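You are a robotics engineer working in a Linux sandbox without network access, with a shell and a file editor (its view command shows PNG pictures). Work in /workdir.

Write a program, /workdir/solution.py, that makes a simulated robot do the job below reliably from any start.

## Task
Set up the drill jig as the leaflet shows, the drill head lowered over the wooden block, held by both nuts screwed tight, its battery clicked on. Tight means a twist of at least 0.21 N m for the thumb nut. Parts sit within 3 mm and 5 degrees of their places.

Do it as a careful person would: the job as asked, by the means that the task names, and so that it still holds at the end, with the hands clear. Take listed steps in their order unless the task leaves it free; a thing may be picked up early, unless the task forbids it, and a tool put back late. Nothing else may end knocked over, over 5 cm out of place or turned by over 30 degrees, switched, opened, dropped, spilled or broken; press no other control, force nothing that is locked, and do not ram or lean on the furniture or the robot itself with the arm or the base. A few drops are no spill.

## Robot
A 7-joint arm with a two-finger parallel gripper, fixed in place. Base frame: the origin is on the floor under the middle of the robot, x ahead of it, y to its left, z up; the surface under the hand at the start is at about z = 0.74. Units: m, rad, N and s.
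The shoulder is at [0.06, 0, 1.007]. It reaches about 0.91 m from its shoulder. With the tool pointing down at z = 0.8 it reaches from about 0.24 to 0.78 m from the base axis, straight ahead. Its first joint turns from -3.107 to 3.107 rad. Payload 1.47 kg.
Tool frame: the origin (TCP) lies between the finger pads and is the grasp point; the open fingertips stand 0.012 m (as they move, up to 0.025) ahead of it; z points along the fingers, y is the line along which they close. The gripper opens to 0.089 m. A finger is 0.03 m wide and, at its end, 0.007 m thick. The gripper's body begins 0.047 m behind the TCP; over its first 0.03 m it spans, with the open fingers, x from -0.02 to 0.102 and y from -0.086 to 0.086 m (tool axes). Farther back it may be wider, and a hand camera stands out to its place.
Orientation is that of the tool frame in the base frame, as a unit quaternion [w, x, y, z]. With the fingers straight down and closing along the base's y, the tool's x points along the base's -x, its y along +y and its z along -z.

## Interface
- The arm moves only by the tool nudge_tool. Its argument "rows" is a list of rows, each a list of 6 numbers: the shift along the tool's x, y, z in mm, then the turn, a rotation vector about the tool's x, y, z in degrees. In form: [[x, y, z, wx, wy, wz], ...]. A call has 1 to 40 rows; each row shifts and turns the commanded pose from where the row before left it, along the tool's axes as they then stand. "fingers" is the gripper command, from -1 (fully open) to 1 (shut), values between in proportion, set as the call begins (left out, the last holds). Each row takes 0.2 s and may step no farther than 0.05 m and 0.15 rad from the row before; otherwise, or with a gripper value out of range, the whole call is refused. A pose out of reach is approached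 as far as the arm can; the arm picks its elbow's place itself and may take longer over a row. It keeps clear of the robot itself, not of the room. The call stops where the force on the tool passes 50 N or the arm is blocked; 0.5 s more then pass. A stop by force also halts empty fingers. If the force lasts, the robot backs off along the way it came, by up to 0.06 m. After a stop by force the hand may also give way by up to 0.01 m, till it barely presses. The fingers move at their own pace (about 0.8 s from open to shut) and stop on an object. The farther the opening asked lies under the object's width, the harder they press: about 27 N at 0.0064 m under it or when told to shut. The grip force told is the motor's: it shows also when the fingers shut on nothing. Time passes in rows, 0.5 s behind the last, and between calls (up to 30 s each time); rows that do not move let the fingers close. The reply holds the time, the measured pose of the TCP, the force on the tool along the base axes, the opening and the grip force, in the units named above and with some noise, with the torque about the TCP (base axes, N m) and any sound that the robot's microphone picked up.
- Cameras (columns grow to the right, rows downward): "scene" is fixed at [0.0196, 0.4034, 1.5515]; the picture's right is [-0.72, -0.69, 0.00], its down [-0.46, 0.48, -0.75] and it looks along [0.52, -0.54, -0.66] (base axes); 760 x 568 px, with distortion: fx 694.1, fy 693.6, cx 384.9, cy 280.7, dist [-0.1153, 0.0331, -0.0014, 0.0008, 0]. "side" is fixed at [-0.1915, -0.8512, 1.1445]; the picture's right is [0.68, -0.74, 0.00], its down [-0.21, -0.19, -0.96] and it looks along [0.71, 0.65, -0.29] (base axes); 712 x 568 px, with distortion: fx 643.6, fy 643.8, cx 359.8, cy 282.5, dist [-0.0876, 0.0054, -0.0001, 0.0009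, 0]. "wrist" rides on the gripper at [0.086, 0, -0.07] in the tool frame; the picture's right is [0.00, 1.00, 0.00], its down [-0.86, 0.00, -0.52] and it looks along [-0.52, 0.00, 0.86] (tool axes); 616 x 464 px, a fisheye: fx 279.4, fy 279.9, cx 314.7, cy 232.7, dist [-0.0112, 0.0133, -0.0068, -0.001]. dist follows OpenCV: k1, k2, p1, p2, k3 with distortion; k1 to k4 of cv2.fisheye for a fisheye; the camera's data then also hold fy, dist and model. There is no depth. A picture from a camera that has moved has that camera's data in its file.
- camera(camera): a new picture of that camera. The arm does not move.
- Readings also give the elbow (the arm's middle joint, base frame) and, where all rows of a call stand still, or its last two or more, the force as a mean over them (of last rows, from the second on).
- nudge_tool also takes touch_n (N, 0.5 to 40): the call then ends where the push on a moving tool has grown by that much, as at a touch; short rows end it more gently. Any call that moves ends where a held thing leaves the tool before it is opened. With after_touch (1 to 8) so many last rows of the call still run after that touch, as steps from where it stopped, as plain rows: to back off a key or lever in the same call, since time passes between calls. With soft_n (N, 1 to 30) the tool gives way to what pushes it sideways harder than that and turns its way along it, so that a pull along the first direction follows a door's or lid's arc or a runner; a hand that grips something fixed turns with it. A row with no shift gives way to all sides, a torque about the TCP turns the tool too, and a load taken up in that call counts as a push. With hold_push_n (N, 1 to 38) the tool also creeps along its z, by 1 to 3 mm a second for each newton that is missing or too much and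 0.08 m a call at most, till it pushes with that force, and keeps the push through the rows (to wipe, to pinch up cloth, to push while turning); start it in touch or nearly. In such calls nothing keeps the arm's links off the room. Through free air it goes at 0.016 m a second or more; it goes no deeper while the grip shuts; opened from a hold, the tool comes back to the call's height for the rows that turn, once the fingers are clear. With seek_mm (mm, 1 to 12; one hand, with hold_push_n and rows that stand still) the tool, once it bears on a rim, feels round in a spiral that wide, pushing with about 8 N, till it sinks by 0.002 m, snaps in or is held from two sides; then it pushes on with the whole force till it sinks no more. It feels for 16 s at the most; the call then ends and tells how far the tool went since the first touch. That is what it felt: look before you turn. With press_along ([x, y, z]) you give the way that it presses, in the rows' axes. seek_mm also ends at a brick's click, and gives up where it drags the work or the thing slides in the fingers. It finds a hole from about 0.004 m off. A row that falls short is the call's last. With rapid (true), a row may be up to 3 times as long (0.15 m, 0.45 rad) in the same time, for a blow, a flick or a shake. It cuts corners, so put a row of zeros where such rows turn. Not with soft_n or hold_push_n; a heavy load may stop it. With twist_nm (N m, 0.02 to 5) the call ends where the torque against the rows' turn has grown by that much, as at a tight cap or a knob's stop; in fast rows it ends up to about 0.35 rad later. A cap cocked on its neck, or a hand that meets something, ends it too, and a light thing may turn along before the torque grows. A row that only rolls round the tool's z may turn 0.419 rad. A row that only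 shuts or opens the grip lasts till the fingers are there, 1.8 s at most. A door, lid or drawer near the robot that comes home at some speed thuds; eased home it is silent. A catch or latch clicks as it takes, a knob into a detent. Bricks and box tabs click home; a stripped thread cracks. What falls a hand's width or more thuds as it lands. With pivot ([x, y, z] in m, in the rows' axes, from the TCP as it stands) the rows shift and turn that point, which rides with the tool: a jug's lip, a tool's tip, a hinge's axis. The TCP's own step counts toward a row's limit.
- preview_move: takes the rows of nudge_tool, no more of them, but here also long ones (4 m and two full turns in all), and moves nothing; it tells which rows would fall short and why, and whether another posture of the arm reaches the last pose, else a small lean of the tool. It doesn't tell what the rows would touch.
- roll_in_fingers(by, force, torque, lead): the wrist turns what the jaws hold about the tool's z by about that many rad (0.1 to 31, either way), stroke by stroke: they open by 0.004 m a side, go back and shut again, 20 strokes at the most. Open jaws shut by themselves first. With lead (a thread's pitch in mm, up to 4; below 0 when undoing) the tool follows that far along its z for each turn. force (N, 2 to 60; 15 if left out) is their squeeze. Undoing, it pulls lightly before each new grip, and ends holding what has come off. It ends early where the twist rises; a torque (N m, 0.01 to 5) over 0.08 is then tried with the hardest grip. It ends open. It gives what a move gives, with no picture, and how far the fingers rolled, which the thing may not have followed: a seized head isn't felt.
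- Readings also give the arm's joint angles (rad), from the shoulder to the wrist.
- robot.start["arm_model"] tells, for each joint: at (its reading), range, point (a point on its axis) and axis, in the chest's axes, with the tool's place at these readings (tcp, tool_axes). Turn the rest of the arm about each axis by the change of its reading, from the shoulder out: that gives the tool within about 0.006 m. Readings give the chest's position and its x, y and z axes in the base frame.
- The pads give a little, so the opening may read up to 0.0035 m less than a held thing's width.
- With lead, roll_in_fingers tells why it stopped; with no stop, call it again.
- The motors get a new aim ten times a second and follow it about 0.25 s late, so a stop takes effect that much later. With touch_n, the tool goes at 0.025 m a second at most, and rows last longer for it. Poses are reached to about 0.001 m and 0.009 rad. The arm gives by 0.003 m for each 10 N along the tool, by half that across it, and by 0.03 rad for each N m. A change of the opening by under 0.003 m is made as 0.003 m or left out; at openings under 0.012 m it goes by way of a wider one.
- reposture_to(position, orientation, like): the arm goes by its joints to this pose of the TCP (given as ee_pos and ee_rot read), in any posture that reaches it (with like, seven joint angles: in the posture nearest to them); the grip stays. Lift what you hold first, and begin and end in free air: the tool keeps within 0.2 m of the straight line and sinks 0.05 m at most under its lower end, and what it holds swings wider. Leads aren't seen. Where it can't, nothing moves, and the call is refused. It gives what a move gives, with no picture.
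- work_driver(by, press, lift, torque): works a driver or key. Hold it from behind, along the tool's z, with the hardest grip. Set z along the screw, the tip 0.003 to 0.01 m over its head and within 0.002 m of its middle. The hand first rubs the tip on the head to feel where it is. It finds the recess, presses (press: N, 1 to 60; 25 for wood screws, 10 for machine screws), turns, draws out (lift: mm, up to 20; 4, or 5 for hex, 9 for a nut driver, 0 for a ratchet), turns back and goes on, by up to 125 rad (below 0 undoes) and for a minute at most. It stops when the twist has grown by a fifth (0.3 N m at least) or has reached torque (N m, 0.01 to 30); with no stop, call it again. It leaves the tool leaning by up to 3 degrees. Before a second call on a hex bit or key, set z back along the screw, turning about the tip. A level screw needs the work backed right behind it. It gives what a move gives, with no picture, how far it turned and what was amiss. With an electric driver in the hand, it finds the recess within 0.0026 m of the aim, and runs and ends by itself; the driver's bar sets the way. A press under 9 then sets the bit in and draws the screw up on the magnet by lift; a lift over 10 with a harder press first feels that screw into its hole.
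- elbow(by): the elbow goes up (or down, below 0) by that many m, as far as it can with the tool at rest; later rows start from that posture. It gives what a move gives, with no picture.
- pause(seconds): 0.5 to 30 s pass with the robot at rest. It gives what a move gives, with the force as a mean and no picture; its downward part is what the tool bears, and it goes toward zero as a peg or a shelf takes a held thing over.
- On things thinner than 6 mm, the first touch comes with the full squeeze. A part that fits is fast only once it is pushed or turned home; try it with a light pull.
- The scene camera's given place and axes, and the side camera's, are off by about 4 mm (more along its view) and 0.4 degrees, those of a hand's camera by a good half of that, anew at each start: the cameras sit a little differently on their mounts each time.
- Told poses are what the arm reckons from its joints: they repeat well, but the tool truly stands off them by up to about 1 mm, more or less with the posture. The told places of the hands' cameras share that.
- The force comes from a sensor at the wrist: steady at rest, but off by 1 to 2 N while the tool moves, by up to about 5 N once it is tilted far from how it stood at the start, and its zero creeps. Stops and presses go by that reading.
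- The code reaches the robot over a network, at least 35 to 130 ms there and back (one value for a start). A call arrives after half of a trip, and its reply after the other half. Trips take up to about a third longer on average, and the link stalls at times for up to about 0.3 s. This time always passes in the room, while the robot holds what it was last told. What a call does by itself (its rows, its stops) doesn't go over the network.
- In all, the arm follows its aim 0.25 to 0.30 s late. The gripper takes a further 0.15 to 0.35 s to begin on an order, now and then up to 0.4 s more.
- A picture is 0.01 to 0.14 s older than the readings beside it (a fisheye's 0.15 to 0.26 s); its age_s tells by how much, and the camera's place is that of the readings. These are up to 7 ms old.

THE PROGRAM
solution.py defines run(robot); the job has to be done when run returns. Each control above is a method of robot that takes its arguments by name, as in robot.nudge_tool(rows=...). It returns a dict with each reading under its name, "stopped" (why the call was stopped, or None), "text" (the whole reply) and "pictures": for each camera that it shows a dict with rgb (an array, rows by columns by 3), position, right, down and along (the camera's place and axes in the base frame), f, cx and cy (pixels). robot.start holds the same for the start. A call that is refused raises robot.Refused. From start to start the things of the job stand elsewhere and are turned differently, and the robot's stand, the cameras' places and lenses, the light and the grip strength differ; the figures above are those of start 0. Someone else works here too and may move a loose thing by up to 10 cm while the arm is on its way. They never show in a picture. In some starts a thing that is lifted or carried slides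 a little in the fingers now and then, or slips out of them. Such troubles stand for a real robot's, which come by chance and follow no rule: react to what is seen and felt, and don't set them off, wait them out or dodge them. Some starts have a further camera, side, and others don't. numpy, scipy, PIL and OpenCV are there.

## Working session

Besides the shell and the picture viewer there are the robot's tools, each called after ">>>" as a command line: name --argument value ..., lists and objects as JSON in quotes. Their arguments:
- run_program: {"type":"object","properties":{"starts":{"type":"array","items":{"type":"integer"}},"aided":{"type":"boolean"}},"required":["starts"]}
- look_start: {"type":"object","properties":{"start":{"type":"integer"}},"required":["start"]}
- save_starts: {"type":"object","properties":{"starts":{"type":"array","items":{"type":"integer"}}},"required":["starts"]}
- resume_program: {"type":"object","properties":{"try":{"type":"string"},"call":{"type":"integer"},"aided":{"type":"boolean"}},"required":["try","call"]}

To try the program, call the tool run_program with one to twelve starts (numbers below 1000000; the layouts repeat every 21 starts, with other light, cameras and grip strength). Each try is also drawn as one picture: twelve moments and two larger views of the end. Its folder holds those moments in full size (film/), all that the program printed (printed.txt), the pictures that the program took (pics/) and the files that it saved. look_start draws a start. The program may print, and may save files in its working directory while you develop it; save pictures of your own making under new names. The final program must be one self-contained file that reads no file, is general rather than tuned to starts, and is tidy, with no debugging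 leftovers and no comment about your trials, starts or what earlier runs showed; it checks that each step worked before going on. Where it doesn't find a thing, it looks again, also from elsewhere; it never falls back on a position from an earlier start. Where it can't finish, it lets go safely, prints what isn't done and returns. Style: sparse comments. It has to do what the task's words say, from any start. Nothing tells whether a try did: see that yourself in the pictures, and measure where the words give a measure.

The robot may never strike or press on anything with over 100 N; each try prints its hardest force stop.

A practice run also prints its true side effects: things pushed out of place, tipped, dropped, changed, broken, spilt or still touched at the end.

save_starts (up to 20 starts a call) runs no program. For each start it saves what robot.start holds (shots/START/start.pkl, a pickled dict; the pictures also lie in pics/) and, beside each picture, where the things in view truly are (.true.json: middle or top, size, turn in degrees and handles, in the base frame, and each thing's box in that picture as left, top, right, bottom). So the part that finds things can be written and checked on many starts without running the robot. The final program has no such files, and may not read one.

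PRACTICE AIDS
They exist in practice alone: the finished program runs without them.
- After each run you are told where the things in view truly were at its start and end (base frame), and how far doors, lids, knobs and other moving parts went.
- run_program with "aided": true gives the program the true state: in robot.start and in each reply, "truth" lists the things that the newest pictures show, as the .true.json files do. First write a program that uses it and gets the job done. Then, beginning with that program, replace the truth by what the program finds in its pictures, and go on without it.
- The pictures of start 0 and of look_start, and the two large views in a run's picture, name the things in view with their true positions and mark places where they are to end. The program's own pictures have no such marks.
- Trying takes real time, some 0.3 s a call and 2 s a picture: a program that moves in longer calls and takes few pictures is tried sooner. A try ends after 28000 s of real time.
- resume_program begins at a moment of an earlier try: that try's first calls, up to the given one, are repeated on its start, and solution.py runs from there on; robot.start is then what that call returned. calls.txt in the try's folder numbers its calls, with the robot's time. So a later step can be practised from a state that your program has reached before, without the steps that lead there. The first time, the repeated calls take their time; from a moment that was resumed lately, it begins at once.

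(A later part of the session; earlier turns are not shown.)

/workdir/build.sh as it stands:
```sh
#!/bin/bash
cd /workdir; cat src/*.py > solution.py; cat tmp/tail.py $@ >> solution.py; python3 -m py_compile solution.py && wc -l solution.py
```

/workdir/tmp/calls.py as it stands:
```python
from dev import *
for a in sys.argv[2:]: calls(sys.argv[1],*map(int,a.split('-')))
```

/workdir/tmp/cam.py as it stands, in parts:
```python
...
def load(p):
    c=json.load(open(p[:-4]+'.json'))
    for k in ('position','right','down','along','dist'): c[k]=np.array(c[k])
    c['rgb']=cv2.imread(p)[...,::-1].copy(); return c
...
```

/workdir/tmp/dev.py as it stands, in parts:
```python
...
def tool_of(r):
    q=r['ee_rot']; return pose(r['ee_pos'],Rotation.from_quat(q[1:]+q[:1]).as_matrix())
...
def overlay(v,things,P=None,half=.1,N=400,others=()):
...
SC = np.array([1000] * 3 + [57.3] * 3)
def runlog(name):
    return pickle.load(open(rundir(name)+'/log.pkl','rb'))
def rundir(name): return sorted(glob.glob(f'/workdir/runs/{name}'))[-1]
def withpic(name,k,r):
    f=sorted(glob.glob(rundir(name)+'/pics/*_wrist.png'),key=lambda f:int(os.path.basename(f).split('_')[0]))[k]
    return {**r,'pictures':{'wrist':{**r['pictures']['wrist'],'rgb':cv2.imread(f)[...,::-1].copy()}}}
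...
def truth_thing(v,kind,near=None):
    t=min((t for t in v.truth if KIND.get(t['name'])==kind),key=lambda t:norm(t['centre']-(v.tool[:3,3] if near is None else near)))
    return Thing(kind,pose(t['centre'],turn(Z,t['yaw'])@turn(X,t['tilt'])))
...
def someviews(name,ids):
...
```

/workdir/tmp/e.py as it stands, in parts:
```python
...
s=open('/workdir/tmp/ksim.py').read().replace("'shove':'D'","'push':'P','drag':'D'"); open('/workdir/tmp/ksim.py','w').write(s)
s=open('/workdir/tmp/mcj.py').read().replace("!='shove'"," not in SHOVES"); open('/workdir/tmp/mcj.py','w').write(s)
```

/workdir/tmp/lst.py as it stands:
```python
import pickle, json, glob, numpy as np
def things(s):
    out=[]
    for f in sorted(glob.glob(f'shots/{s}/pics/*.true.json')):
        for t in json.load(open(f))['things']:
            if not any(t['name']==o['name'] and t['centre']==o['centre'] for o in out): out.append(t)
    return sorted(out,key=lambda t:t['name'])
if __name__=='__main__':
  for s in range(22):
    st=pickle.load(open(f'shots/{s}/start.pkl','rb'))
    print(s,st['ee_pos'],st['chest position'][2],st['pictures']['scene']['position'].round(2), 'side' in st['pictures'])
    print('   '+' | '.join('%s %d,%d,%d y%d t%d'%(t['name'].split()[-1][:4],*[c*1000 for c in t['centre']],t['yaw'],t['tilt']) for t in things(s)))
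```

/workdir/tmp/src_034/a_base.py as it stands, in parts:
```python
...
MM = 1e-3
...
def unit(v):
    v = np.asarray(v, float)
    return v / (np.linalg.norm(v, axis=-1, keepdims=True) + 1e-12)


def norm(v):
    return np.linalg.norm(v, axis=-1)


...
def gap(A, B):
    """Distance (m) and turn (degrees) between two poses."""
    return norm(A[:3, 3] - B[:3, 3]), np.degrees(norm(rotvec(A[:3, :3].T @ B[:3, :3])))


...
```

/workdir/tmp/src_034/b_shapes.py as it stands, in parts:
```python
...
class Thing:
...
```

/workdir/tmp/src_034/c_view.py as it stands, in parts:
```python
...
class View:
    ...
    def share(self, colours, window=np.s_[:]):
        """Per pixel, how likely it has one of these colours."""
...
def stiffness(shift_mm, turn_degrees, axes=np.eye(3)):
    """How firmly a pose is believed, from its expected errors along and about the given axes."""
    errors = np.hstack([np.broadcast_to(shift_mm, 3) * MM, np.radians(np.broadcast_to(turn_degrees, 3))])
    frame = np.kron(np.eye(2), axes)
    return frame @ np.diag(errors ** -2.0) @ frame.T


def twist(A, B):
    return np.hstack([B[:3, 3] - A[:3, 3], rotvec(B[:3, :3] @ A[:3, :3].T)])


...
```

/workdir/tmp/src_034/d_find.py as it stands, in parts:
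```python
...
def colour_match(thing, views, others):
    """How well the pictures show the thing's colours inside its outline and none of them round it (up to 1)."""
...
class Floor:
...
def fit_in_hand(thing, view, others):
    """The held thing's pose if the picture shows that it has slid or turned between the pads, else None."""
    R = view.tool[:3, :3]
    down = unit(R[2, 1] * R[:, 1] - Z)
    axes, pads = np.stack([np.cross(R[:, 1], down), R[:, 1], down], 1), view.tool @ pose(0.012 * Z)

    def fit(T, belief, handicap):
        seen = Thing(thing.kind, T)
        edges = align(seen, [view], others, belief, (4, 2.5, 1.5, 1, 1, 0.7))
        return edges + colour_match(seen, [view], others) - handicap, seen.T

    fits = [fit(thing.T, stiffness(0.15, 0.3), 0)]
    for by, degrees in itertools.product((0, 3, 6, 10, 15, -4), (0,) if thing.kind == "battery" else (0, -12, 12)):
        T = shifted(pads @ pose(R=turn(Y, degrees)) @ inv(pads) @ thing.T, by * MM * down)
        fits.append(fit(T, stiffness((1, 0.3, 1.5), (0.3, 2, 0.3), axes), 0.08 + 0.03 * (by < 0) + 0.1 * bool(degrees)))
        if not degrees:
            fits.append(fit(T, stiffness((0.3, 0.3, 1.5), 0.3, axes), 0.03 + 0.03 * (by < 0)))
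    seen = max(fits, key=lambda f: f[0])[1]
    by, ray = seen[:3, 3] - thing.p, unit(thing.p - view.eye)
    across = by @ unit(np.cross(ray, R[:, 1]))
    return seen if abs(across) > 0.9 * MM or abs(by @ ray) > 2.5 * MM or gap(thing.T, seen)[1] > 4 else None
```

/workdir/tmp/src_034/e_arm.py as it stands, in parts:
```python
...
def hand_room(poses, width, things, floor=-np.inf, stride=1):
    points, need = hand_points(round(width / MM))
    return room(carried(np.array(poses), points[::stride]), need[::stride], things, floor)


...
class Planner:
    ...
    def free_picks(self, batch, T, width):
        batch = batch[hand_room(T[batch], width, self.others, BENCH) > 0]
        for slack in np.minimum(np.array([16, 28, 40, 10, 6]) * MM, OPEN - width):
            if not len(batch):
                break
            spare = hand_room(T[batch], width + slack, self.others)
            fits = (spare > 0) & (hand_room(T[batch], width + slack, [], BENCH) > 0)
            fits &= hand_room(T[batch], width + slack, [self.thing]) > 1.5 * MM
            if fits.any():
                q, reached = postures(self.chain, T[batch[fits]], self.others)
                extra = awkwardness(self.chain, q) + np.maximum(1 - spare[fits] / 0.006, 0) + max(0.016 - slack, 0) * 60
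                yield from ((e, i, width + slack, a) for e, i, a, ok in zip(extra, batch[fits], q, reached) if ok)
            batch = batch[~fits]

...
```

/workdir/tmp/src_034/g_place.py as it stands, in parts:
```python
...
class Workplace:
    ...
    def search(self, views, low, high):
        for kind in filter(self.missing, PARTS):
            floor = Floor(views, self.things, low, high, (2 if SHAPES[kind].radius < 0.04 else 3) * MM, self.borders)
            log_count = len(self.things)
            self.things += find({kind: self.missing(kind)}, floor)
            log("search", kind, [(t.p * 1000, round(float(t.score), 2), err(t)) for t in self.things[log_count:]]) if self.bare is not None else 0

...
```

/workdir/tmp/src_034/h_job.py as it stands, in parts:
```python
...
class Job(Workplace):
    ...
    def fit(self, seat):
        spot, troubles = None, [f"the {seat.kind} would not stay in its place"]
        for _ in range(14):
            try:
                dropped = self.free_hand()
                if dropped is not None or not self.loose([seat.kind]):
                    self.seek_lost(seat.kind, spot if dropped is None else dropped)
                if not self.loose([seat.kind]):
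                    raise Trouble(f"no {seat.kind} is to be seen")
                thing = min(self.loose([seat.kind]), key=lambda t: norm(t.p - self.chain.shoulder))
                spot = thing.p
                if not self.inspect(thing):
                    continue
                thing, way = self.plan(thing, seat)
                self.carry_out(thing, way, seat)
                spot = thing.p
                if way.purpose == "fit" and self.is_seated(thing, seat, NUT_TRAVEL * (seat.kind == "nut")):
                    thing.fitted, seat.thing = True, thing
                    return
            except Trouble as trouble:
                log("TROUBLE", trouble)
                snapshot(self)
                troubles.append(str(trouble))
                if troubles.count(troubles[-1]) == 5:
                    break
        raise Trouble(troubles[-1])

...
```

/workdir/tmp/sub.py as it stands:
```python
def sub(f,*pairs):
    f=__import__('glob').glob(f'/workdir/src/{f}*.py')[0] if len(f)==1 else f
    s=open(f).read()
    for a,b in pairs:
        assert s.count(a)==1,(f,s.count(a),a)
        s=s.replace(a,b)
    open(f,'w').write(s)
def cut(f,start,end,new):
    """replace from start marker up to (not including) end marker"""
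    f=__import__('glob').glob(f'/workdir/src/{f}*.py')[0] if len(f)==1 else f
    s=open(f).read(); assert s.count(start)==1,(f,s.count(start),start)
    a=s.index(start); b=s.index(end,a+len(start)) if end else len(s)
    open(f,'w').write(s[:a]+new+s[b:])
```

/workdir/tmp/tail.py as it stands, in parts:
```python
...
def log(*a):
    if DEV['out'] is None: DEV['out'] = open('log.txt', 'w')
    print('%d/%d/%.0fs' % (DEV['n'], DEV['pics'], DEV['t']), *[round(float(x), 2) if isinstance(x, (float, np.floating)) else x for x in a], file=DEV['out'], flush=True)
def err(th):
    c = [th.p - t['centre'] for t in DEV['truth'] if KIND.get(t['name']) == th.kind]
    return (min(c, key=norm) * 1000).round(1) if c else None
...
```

View /workdir/tmp/o.png

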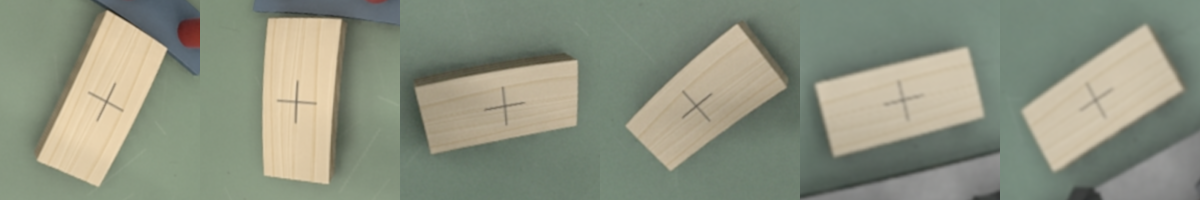

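```bash
cd /workdir; export OMP_NUM_THREADS=1 OPENBLAS_NUM_THREADS=1; awk -F/ '$1>=276 && $1<=296' runs/034_start117/log.txt | cut -c1-170; python3 tmp/calls.py 034_start117 283-287 | cut -c1-220; echo; awk -F/ '$1>=430 && $1<=492' runs/034_start115/log.txt | grep -v "held err" | cut -c1-150; sed -n 130,135p runs/034_start111/calls.txt | cut -c1-200
```

```text
279/55/470s inspect washer 1.58 [-0.52 -0.1  -0.39 -0.   -0.    0.  ] err None
282/56/476s pick washer fit lean 0 pitch 0 askew 130 [0.02 0.41 0.03 0.03 0.03 0.  ] err None
285/56/482s   width 1.7 [22.9, 10.6, -0.6] [19.74 15.41  3.88  0.75 -2.16  0.56]
286/56/486s TROUBLE the fingers missed the washer
294/58/494s GONE washer [ 567.35 -417.7   750.54] None
294/58/494s search washer [(array([ 579.48, -409.07,  751.18]), 1.59, None)]
283 nudge 2 1.8s {'fingers': -0.42} ask [0. 0. 0.] err [0. 0. 0. 0. 0. 0.] F [-0.7 -0.2 -0.6] w63.6 Mz 0.01 
284 nudge 9 2.4s {'touch_n': 5} ask [  0.    0.4 -30. ] err [-0.5  0.1 -0.5 -0.  -0.  -0. ] F [-0.5  0.2 -0.1] w63.6 Mz 0.01 
285 nudge 2 1.9s {'fingers': 1.0} ask [0. 0. 0.] err [20.  15.2  4.5  0.8 -2.1  0.6] F [15.   7.1 -0.2] w1.7 Mz -0.35 
286 nudge 2 3.0s {'fingers': -0.42} ask [0. 0. 0.] err [ 1.   0.1  0.4 -0.1 -0.2 -0. ] F [-0.4 -0.3 -0.3] w62.4 Mz 0.01 
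287 nudge 2 1.1s {} ask [19.4 15.4 28.9] err [-20.  -15.8  -5.7  -0.6   2.7  -0.7] F [-0.1 -0.5 -0.6] w62.4 Mz 0.01 

431/77/1036s inspect battery 1.32 [-0.28  0.47 -0.19 -0.02 -0.01 -0.47] err None
434/78/1042s pick battery fetch lean 38 pitch 38 askew 0 [ 0.85 -0.15 -0.03  0.01  0.01  0.1 ] err None
437/78/1048s   width 40.0 [-0.3, 0.7, 1.0] [-0.11 -0.01  0.44 -0.06  0.27 -0.26]
442/78/1057s   down True [ 0.3   0.51 20.74 -0.21 -0.25  0.02] [0.4, 0.2, 0.3]
451/80/1068s inspect battery 1.31 [-1.1  -0.74  0.41  0.19  0.25  0.02] err None
454/81/1073s pick battery fit lean 0 pitch 0 askew 0 [ 0.41 -0.05 -0.04  0.07 -0.11  0.39] err None
457/81/1079s   width 40.0 [0.0, 0.3, 0.5] [-0.05 -0.34  0.48  0.09  0.03 -0.06]
463/82/1086s   SLID battery [ 2.18 -0.16  7.38 -0.04  6.24  0.01] prior err None err None
463/82/1086s TROUBLE the battery sits too badly in the fingers
468/82/1093s   down True [ 0.74  0.52 30.65  0.08 -0.04  0.06] [0.3, 0.7, 0.9]
477/84/1102s inspect battery 1.07 [-0.5  -0.13 -6.78 -0.09 -0.03 90.94] err None
480/85/1106s pick battery fit lean 0 pitch 0 askew 0 [-0.34 -0.42  0.04  0.02  0.12 -0.43] err None
483/85/1112s   width 42.2 [0.3, 0.6, 0.1] [-0.14  0.31 -0.11  0.07 -0.18 -0.  ]
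483/85/1112s   QUARTER
489/86/1119s   SLID battery [-0.37  0.84 -3.41 -0.23 -0.03  0.01] prior err None err None
492/86/1124s   down True [-1.02  0.79  2.95 -0.2  -0.12 -0.06] [-1.2, 1.1, -1.1]
130 221.2 s nudge_tool
131 222.1 s nudge_tool
132 223.2 s reposture_to
133 224.8 s reposture_to
134 225.9 s pause
135 227.8 s nudge_tool
```

```bash
cd /workdir; export OMP_NUM_THREADS=1 OPENBLAS_NUM_THREADS=1; cat > tmp/t.py <<'E'
from dev import *
import dev
name='034_start117'; st,L=runlog(name)
W=[Thing(k,T) for k,T,f in pickle.load(open(rundir(name)+'/snaps.pkl','rb'))[0][2] if k=='tray']
T=tool_of(L[283][2])
print([(w,round(hand_room([T],w*MM,W)[0]*1000,1)) for w in range(23,66,4)])
# how often did a closing push the hand aside, in all runs
for d in sorted(glob.glob('/workdir/runs/0[123]*_start*/log.txt')):
    lines=open(d).read().splitlines()
    for i,l in enumerate(lines):
        m=re.search(r'width ([\d.]+) \[(.*?)\] \[(.*?)\]',l)
        if m:
            F=np.array(m.group(2).split(','),float); tw=np.array(m.group(3).split(),float)
            if norm(F)>9 or norm(tw[:2])>3.5: print(d.split('/')[-2],lines[i-1][:55],m.group(1),F,tw[:3])
name='034_start115'; lens,V=someviews(name,(82,86))
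H={h[0]:h for h in pickle.load(open(rundir(name)+'/held.pkl','rb'))}
al=dev.align
for n in (82,):
    _,k,T,O=H[n]; O=[Thing(*o) for o in O]
    def spy(seen,views,others,*a):
        T0=seen.T; e=al(seen,views,others,*a); print(round(twist(T,T0)[2]*1000),twist(T,seen.T)*SC,round(e,2),round(colour_match(seen,views,others),2)); return e
    dev.align=spy
    fit_in_hand(Thing(k,T),V[n],O)
E
python3 tmp/t.py
```

```text
[(23, np.float64(-0.3)), (27, np.float64(-0.2)), (31, np.float64(-0.6)), (35, np.float64(-1.9)), (39, np.float64(-0.9)), (43, np.float64(-1.9)), (47, np.float64(-1.2)), (51, np.float64(-1.5)), (55, np.float64(0.0)), (59, np.float64(1.5)), (63, np.float64(3.1))]Traceback (most recent call last):
  File "/workdir/tmp/t.py", line 13, in <module>
    F=np.array(m.group(2).split(','),float); tw=np.array(m.group(3).split(),float)
ValueError: could not convert string to float: '-0.29  0.08  0.07'
```

```bash
cd /workdir; export OMP_NUM_THREADS=1 OPENBLAS_NUM_THREADS=1; sed -i "s/m.group(2).split(',')/m.group(2).replace(',',' ').split()/" tmp/t.py; python3 tmp/t.py | tail -n +2 | cut -c1-150
```

```text
020_start0 158/36/246s pick board fit lean 1 pitch 8 askew 0 0.28  52.6 [ 3.7  1.9 11.2] [5.1  0.5  8.78]
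024_start109 68/18/133s pick pin fit lean 30 pitch 45 askew 90 0.51  14.1 [-8.8  1.1  3.8] [-5.09 -0.78 -0.5 ]
028_start11 566/112/958s pick washer fit lean 20 pitch 23 askew 160 0.0 [-2.9 -1.   9.4] [ 2.34 -2.19  3.58]
028_start11 622/124/1067s pick washer fit lean 15 pitch 15 askew 60 21.2 [ 9.2  5.2 -0.5] [5.28 3.38 0.64]
028_start13 99/25/217s pick pin nip lean 68 pitch 23 askew 0 0.63 [ 17.1 [-3.1  8.1  3.8] [-0.11  6.58  1.54]
034_start117 282/56/476s pick washer fit lean 0 pitch 0 askew 130 [0 1.7 [22.9 10.6 -0.6] [19.74 15.41  3.88]
0 [-0.01 -0.21 -0.06 -0.1  -0.4  -0.22] 0.62 0.38
0 [ 0.05 -0.3  -0.09 -0.06 -0.8  -0.14] 0.63 0.39
0 [-0.11 -0.29 -0.18 -0.07 -0.38 -0.12] 0.64 0.37
-3 [-0.04 -0.29 -0.18 -0.06 -0.76 -0.12] 0.63 0.39
-3 [-0.14 -0.3  -0.23 -0.07 -0.37 -0.11] 0.64 0.37
-6 [-0.02 -0.25 -7.32 -0.01  4.82 -0.1 ] 0.31 0.17
-6 [ 0.09 -0.27 -7.93  0.03 -0.03 -0.08] 0.26 0.16
-10 [-0.3  -0.26 -9.39  0.05  2.52 -0.08] 0.37 0.12
-10 [ -0.04  -0.27 -10.83   0.06   0.04  -0.05] 0.33 0.08
-15 [ -0.21  -0.24 -15.42   0.05   0.76  -0.04] 0.19 -0.0
-15 [ -0.05  -0.25 -15.39   0.05   0.01  -0.04] 0.19 0.01
4 [ 2.36 -0.14  7.51 -0.01  6.16  0.04] 0.32 0.4
4 [-0.05 -0.29  3.54 -0.08  0.1  -0.12] 0.22 0.26
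```

```bash
cd /workdir; export OMP_NUM_THREADS=1 OPENBLAS_NUM_THREADS=1; cat > tmp/t.py <<'E'
from dev import *
name='034_start115'; lens,V=someviews(name,(82,86))
H={h[0]:h for h in pickle.load(open(rundir(name)+'/held.pkl','rb'))}
ims=[]
for n in (82,86):
    _,k,T,O=H[n]; t=Thing(k,T); v=V[n]
    ims.append(overlay(v,[t],t.p,.05,300))
    v.share(['grey']); im=v.image; v.image=np.dstack([v.share(['orange']),v.share(['red','brown']),v.share(['grey'])])*255
    ims.append(overlay(v,[t],t.p,.05,300)); v.image=im
cv2.imwrite('/workdir/tmp/o.png',np.hstack(ims)[...,::-1])
E
python3 tmp/t.py; python3 tmp/calls.py 034_start115 457-470 | cut -c1-170
```

```text
457 nudge 2 2.1s {'fingers': 1.0} ask [0. 0. 0.] err [-0.1 -0.2  0.3  0.2 -0.2  0.4] F [0.2 0.5 0.3] w40.0 Mz -0.01 
458 nudge 5 1.6s {'touch_n': 18} ask [ 0. -0. 20.] err [ 0.1  0.1 -0.1  0.1 -0.1  0. ] F [ 0.2  0.6 -0.8] w40.0 Mz -0.01 
459 nudge 1 0.8s {} ask [ 0.  -0.3 12.2] err [-0.1  0.6 -0.9 -0.2  0.   0.1] F [ 0.1  0.6 -0.7] w40.0 Mz -0.01 
460 repos 0 2.3s {} ask [193.6 210.  253.1] err [ 0.1  0.7 -0.   0.  -0.2  0.3] F [ 0.   0.7 -0.9] w40.0 Mz -0.02 
461 repos 0 0.9s {} ask [  2.6  -0.9 -63.3] err [ 0.3  0.4 -0.1  0.2 -0.1  0. ] F [ 0.2  0.7 -1.2] w40.0 Mz -0.01 
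462 pause 0 1.0s {} ask [0. 0. 0.] err [-0.1  0.  -0.1  0.   0.   0. ] F [ 0.1  0.5 -0.7] w40.0 Mz -0.01 
464 pause 0 1.9s {} ask [0. 0. 0.] err [ 0.   0.  -0.1  0.   0.   0. ] F [ 0.1  0.5 -0.7] w40.0 Mz -0.01 
465 repos 0 1.3s {} ask [-3.  -0.  63.6] err [-0.3  0.2 -1.5  0.1  0.1 -0. ] F [ 0.3  0.6 -0.6] w40.0 Mz -0.02 
466 repos 0 1.7s {} ask [-126.1  237.5 -210.3] err [ 0.  -0.   0.1 -0.1  0.  -0.1] F [ 0.3  0.6 -0.7] w40.0 Mz -0.02 
467 repos 0 1.1s {} ask [-19.9  -9.3 -51.5] err [ 0.   0.4 -0.5  0.1 -0.   0.1] F [ 0.2  0.8 -0.9] w40.0 Mz -0.02 
468 nudge 15 1.7s {'touch_n': 3.5} ask [  0.    0.1 -50. ] err [ 0.7  0.  31.2  0.   0.   0. ] F [0.3 0.7 0.9] w40.0 Mz -0.01 {'stopped': 'stopped in row 6: the force on 
469 nudge 2 1.4s {'fingers': -0.26} ask [0. 0. 0.] err [0. 0. 0. 0. 0. 0.] F [0.3 0.9 0.2] w56.2 Mz -0.02 
470 nudge 2 1.0s {} ask [ 0.7  0.4 59. ] err [-0.7  0.1 -0.1 -0.1 -0.1 -0.1] F [0.3 0.8 0.1] w55.9 Mz -0.02 
```

View /workdir/tmp/o.png

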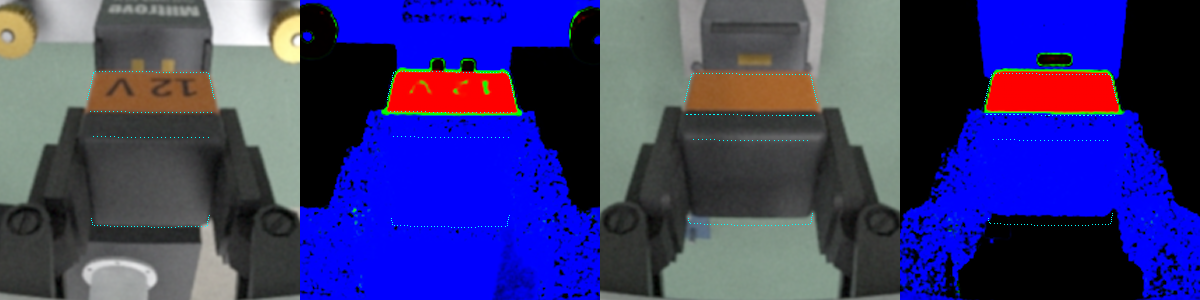

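```bash
cd /workdir; export OMP_NUM_THREADS=1 OPENBLAS_NUM_THREADS=1; cat > tmp/replay2.py <<'E'
import sys,os,pickle,dev
src=open(sys.argv[1]).read(); name=sys.argv[2]; PIC=int(sys.argv[3])
ns={'__name__':'s'}; exec(compile(src,'s','exec'),ns); D=ns['DEV']; D['replay']=1; D['out']=open(os.devnull,'w')
st,L=dev.runlog(name); it=iter(L)
class R:
    start=dev.withpic(name,0,st)
    class Refused(Exception): pass
    def __getattr__(s,n):
        def f(**k):
            m,_,r=next(it); assert m==n,(m,n,D['n'])
            if isinstance(r,str): raise R.Refused(r)
            return dev.withpic(name,D['pics']+1,r) if n=='camera' else r
        return f
f0=ns['fit_in_hand']; al=ns['align']
def f1(t,v,o):
    if D['pics']!=PIC: return f0(t,v,o)
    def spy(seen,views,others,*a):
        T0=seen.T; e=al(seen,views,others,*a); print(round(dev.twist(t.T,T0)[2]*1000),dev.twist(t.T,seen.T)*dev.SC,round(e,2),round(ns['colour_match'](seen,views,others),2)); return e
    ns['align']=spy; s=f0(t,v,o); print(s is not None and dev.twist(t.T,s)*dev.SC,flush=True); os._exit(0)
ns['fit_in_hand']=f1; ns['run'](R())
E
python3 tmp/replay2.py solution.py 034_start115 82
```

```text
0 [ 0.   -0.2  -0.06 -0.12 -0.39 -0.24] 0.64 0.39
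0 [ 0.05 -0.29 -0.09 -0.08 -0.8  -0.15] 0.65 0.39
0 [-0.1  -0.29 -0.17 -0.08 -0.37 -0.14] 0.65 0.41
-3 [-0.03 -0.29 -0.17 -0.07 -0.76 -0.15] 0.65 0.41
-3 [-0.14 -0.29 -0.23 -0.08 -0.36 -0.13] 0.65 0.39
-6 [-0.06 -0.25 -6.85 -0.    5.55 -0.06] 0.29 0.19
-6 [ 0.08 -0.27 -7.96  0.05 -0.04 -0.04] 0.27 0.19
-10 [-0.29 -0.25 -9.36  0.04  2.53 -0.07] 0.38 0.14
-10 [ -0.03  -0.25 -10.8    0.06   0.05  -0.07] 0.33 0.11
-15 [ -0.23  -0.25 -15.29   0.06   0.66  -0.05] 0.2 -0.03
-15 [ -0.05  -0.24 -15.19   0.05   0.    -0.06] 0.19 0.02
4 [ 2.18 -0.16  7.38 -0.04  6.24  0.01] 0.33 0.87
4 [-0.03 -0.31  3.67 -0.06  0.04 -0.1 ] 0.24 0.39
[ 2.18 -0.16  7.38 -0.04  6.24  0.01]
```

```bash
cd /workdir; export OMP_NUM_THREADS=1 OPENBLAS_NUM_THREADS=1; cat > tmp/held2.py <<'E'
"""collects the candidate fits of fit_in_hand, with the truth where there is one"""
from dev import *
import dev
al=dev.align; OUT=[]
for d in sys.argv[2:]:
    name=os.path.basename(d)
    if not os.path.exists(d+'/held.pkl') or not os.path.exists(d+'/log.pkl'): continue
    H=pickle.load(open(d+'/held.pkl','rb'))
    try: lens,V=someviews(name,[h[0] for h in H])
    except Exception as e: print(name,e); continue
    for n,k,T,O in H:
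        if n not in V: continue
        O=[Thing(*o) for o in O]; rows=[]
        def spy(seen,views,others,*a):
            e=al(seen,views,others,*a); rows.append((e,colour_match(seen,views,others),seen.T)); return e
        dev.align=spy; fit_in_hand(Thing(k,T),V[n],O)
        try: tr=truth_thing(V[n],k,T[:3,3]).p
        except ValueError: tr=None
        OUT.append((name,n,k,T,tr,rows,V[n].eye,V[n].tool))
    pickle.dump(OUT,open(sys.argv[1],'wb'))
E
ls runs/*/held.pkl | wc -l; (timeout 560 python3 tmp/held2.py tmp/hA.pkl runs/01[456]_* runs/021_* &  timeout 560 python3 tmp/held2.py tmp/hB.pkl runs/034_* runs/024_*; wait) 2>&1 | tail -5; ls -la tmp/h[AB].pkl
```

```text
61
-rw-r--r-- 1 agent agent 1191209 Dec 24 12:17 tmp/hA.pkl
-rw-r--r-- 1 agent agent 1357463 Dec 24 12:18 tmp/hB.pkl
```

```bash
cd /workdir; export OMP_NUM_THREADS=1 OPENBLAS_NUM_THREADS=1; cat > tmp/held3.py <<'E'
from dev import *
D=pickle.load(open('/workdir/tmp/hA.pkl','rb'))+pickle.load(open('/workdir/tmp/hB.pkl','rb'))
def handicaps(k):
    h=[0]
    for by,deg in itertools.product((0,3,6,10,15,-4),(0,) if k=='battery' else (0,-12,12)):
        h.append(.08+.03*(by<0)+.1*bool(deg))
        if not deg: h.append(.03+.03*(by<0))
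    return np.array(h)
print(len(D),sum(d[4] is not None for d in D))
for name,n,k,T,tr,rows,eye,tool in D:
    e=np.array([r[0] for r in rows]); c=np.array([r[1] for r in rows]); i=np.argmax(e+c-handicaps(k))
    d=norm(rows[i][2][:3,3]-T[:3,3])*1000
    if d>1.5 and e[i]<e[0]+.08: print(name,n,k,'moved %.1f dz %.1f'%(d,(rows[i][2]-T)[2,3]*1000),'e %.2f->%.2f c %.2f->%.2f'%(e[0],e[i],c[0],c[i]),'' if tr is None else 'err %.1f->%.1f'%(norm(T[:3,3]-tr)*1000,norm(rows[i][2][:3,3]-tr)*1000))
E
python3 tmp/held3.py
```

```text
489 228
016_start41 39 sleeve moved 1.6 dz -1.5 e 0.54->0.57 c 0.94->0.95 err 0.4->1.7
034_start114 52 washer moved 6.7 dz -6.3 e 0.47->0.44 c 0.01->0.26 
034_start117 47 head moved 17.4 dz -17.3 e 0.38->0.28 c 0.23->0.45 
024_start109 57 washer moved 1.7 dz 1.7 e 0.51->0.55 c 0.86->0.92 
```

```bash
cd /workdir; export OMP_NUM_THREADS=1 OPENBLAS_NUM_THREADS=1; cat > tmp/t.py <<'E'
exec(open('/workdir/tmp/held3.py').read().split('print(len')[0])
ims=[]
for name,n,half in (('034_start117',47,.11),('034_start114',52,.03)):
    d=[d for d in D if d[:2]==(name,n)][0]; k,T,rows=d[2],d[3],d[5]
    i=np.argmax(np.array([r[0]+r[1] for r in rows])-handicaps(k))
    lens,V=someviews(name,(n,))
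    ims+=[overlay(V[n],[Thing(k,P)],T[:3,3],half,300) for P in (T,rows[i][2])]
cv2.imwrite('/workdir/tmp/o.png',np.hstack(ims)[...,::-1])
E
python3 tmp/t.py; awk -F/ '$1>=225 && $1<=242' runs/034_start117/log.txt | cut -c1-150
```

```text
225/46/382s pick head fit lean 30 pitch 60 askew 0 [ 0.1   0.02 -0.06 -0.05  0.01  0.18] err None
228/46/389s   width 49.9 [-1.2, 0.3, 0.4] [-0.08  0.05 -0.42 -0.01 -0.25  0.23]
234/47/400s   held err None
234/47/400s   SLID head [  1.32  -0.06 -17.33   0.17   2.42  -0.04] prior err None err None
237/47/410s   down False [ 0.1  -0.05  0.79  0.2  -0.08 -0.22] [1.2, -0.2, -6.3]
241/48/414s   seated 0.97 [ 0.51  0.39 -0.2   0.15  0.16 -0.04] -true None [0.97 0.61 0.61 0.6  0.59 0.58 0.4  0.34 0.32 0.25 0.17 0.27]
```

View /workdir/tmp/o.png

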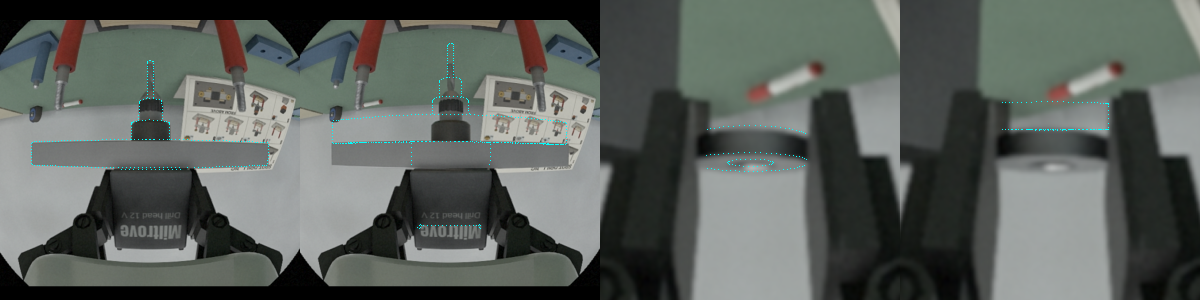

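```bash
cd /workdir; export OMP_NUM_THREADS=1 OPENBLAS_NUM_THREADS=1; cat > tmp/t.py <<'E'
exec(open('/workdir/tmp/held3.py').read().split('print(len')[0])
def decide(d,m):
    name,n,k,T,tr,rows,eye,tool=d
    e=np.array([r[0] for r in rows]); s=e+np.array([r[1] for r in rows])-handicaps(k); s[1:][e[1:]<e[0]+m]=-9
    seen=rows[np.argmax(s)][2]; by,ray=seen[:3,3]-T[:3,3],unit(T[:3,3]-eye); across=by@unit(np.cross(ray,tool[:3,1]))
    return seen if abs(across)>.9*MM or abs(by@ray)>2.5*MM or gap(T,seen)[1]>4 else T
for d in D:
    a,b=decide(d,-9),decide(d,.05); tr=d[4]
    if not np.allclose(a,b): print(d[:3],(a-d[3])[:3,3]*1000,(b-d[3])[:3,3]*1000,'' if tr is None else 'err %.1f -> %.1f'%(norm(a[:3,3]-tr)*1000,norm(b[:3,3]-tr)*1000))
print('slid',sum(not np.allclose(decide(d,.05),d[3]) for d in D))
print(sorted([(round(norm(decide(d,.05)[:3,3]-d[4])*1000,1).item(),round(norm(d[3][:3,3]-d[4])*1000,1).item(),d[2]) for d in D if d[4] is not None])[-10:])
E
python3 tmp/t.py; cat > tmp/e1.py <<'E'
exec(open('/workdir/tmp/sub.py').read())
sub('d',("others) - handicap, seen.T\n","others) - handicap, edges, seen.T\n"),
("""    fits = [fit(thing.T, stiffness(0.15, 0.3), 0)]
""","""    unmoved, fits = fit(thing.T, stiffness(0.15, 0.3), 0), []
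"""),
("""    seen = max(fits, key=lambda f: f[0])[1]
""","""    seen = max([unmoved] + [f for f in fits if f[1] > unmoved[1] + 0.05], key=lambda f: f[0])[2]
"""))
sub('e',("""            spare = hand_room(T[batch], width + slack, self.others)
""","""            closing = [slack, *np.arange(slack - 8 * MM, 7 * MM, -8 * MM)]
            spare, *passing = (hand_room(T[batch], width + left, self.others) for left in closing)
"""),
("fits = (spare > 0) & (hand_room","fits = (np.min([spare, *passing], 0) > 0) & (hand_room"))
E
python3 tmp/e1.py; cp tmp/k1.txt tmp/k1_old.txt; (timeout 3000 python3 tmp/ksim.py 0 1 2 3 4 5 6 7 8 9 10 > tmp/k1.txt 2>&1 &); (timeout 3000 python3 tmp/ksim.py 11 12 13 14 15 16 17 18 19 20 > tmp/k2.txt 2>&1 &); sleep 420; cat tmp/k1.txt tmp/k2.txt | sed -E 's/ \([0-9]+s\)//g' > tmp/ka.txt; sed -E 's/ \([0-9]+s\)//g' tmp/k1_old.txt > tmp/kb.txt; wc -l tmp/ka.txt tmp/kb.txt; git diff --no-index --word-diff=porcelain tmp/kb.txt tmp/ka.txt 2>/dev/null | grep -E '^[+-]' | cut -c1-100 | head -40 || diff tmp/ka.txt tmp/kb.txt
```

```text
('016_start41', 39, 'sleeve') [0. 0. 0.] [-1.52  0.57 -3.3 ] err 0.4 -> 3.7
('034_start114', 52, 'washer') [-1.48  1.54 -6.32] [0. 0. 0.] 
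('034_start117', 47, 'head') [  1.32  -0.06 -17.32] [0. 0. 0.] 
slid 46
[(2.6, 2.6, 'battery'), (2.7, 4.1, 'battery'), (2.9, 2.9, 'battery'), (3.2, 1.1, 'battery'), (3.7, 0.4, 'sleeve'), (3.7, 1.4, 'battery'), (3.8, 6.0, 'nut'), (4.2, 2.2, 'nut'), (5.6, 2.8, 'battery'), (12.2, 2.1, 'washer')]
  21 tmp/ka.txt
  21 tmp/kb.txt
  42 total
```

```bash
cd /workdir; export OMP_NUM_THREADS=1 OPENBLAS_NUM_THREADS=1; sed -i 's/f\[1\] > unmoved\[1\] + 0.05/f[1] > unmoved[1]/' src/d_find.py; python3 - <<'E'
import difflib
A={l.split()[0]:l.split() for l in open('/workdir/tmp/kb.txt')}; B={l.split()[0]:l.split() for l in open('/workdir/tmp/ka.txt')}
for k in A:
    for op,a,b,c,d in difflib.SequenceMatcher(None,A[k],B[k]).get_opcodes():
        if op!='equal': print(k,A[k][a:b],B[k][c:d])
E
grep -c FAIL tmp/ka.txt; sed -i 's/,.05)/,0.)/g' tmp/t.py; cat >> tmp/t.py <<'E'
ims=[]
for d in D:
    name,n,k,T,tr,rows,eye,tool=d; P=decide(d,0)
    if tr is not None and norm(P[:3,3]-tr)>max(3*MM,norm(T[:3,3]-tr)+MM):
        r=[r for r in rows if r[2] is P][0]
        print(name,n,k,(tr-T[:3,3])*1000,twist(T,P)*SC,'e %.2f->%.2f c %.2f->%.2f'%(rows[0][0],r[0],rows[0][1],r[1]))
        lens,V=someviews(name,(n,)); ims.append(np.vstack([overlay(V[n],[Thing(k,Q)],T[:3,3],.04,230) for Q in (T,P)]))
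cv2.imwrite('/workdir/tmp/o.png',np.hstack(ims)[...,::-1])
E
python3 tmp/t.py
```

```text
4 ['was:11/23/60'] ['was:3/23/80']
10 ['nut:0/0/50'] ['nut:0/0/60']
12 ['was:0/0/130'] ['was:0/0/150']
16 ['was:0/0/150'] ['was:0/0/160']
0
('034_start114', 52, 'washer') [-1.48  1.54 -6.32] [0. 0. 0.] 
('034_start117', 47, 'head') [  1.32  -0.06 -17.32] [0. 0. 0.] 
slid 45
[(2.1, 2.1, 'washer'), (2.6, 2.6, 'battery'), (2.7, 4.1, 'battery'), (2.9, 2.9, 'battery'), (3.2, 1.1, 'battery'), (3.7, 1.4, 'battery'), (3.8, 6.0, 'nut'), (4.2, 2.2, 'nut'), (5.6, 2.8, 'battery'), (12.2, 2.1, 'washer')]
014_start22 55 washer [-0.12  0.37  2.07] [ -0.21  -0.09 -10.14  -0.01   0.01   0.  ] e 0.49->0.58 c 0.98->0.97
014_start22 72 battery [-1.16 -1.67 -1.97] [-1.23 -1.32 -7.57  0.49 -0.47  0.48] e 0.27->0.62 c 0.95->0.98
014_start22 76 battery [ 0.26 -0.06 -1.06] [-2.08  0.06 -3.22  0.02 -6.67 -0.02] e 0.20->0.59 c 0.50->0.52
016_start26 65 nut [ 0.08 -2.15  0.53] [-0.15 -0.35 -3.25  0.03  0.12 -0.  ] e 0.44->0.66 c 0.91->0.92
016_start33 74 battery [ 0.8  -0.03 -1.1 ] [-0.33 -0.27 -4.65  0.01 -0.1  -0.01] e 0.37->0.46 c 0.70->0.76
```

View /workdir/tmp/o.png

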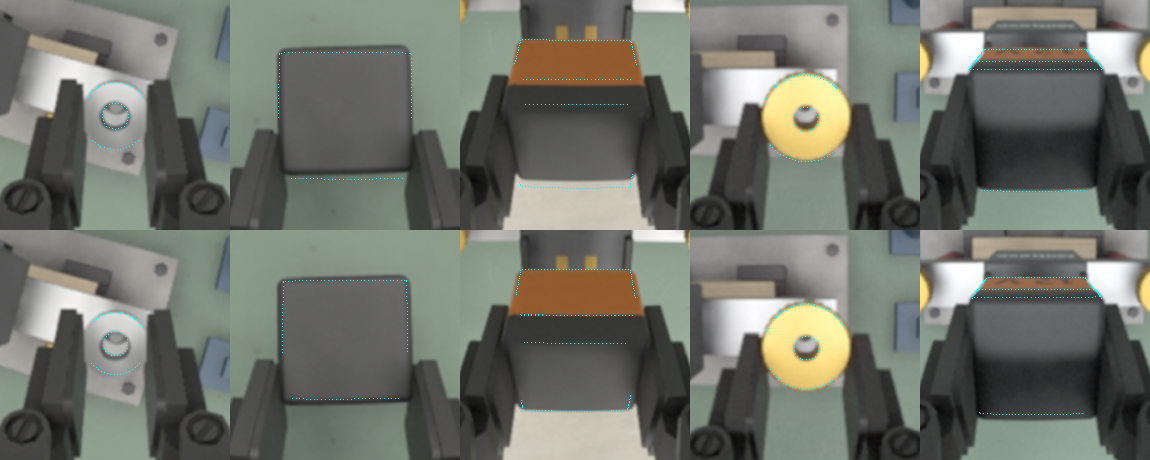

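```bash
cd /workdir; cat > tmp/e1.py <<'E'
exec(open('/workdir/tmp/sub.py').read())
sub('h',("""                troubles.append(str(trouble))
""","""                print(f"Setback: {trouble}.")
                troubles.append(str(trouble))
"""))
E
python3 tmp/e1.py; ./build.sh; cat > tmp/ev.sh <<'E'
#!/bin/bash
cd /workdir; for d in runs/$1; do echo "== $d $(grep -c 'rose to the torque' $d/log.txt)"; grep -E "TROUBLE|GONE|SLID|QUARTER|SOUND|search .*array" $d/log.txt | grep -v "heard snap" | sed -E 's/array//g; s/^([0-9]+)\/([0-9]+)\/[0-9]+s/\1/; s/ +/ /g; s/prior err.*//; s/, None\)\]//; s/(stopped in row [0-9]+: )?the held thing left the tool/slip/; s/([0-9])\.[0-9]*/\1/g' | cut -c1-70 | tr '\n' '|'; echo; done
E
chmod +x tmp/ev.sh
```

```text
1978 solution.py
```

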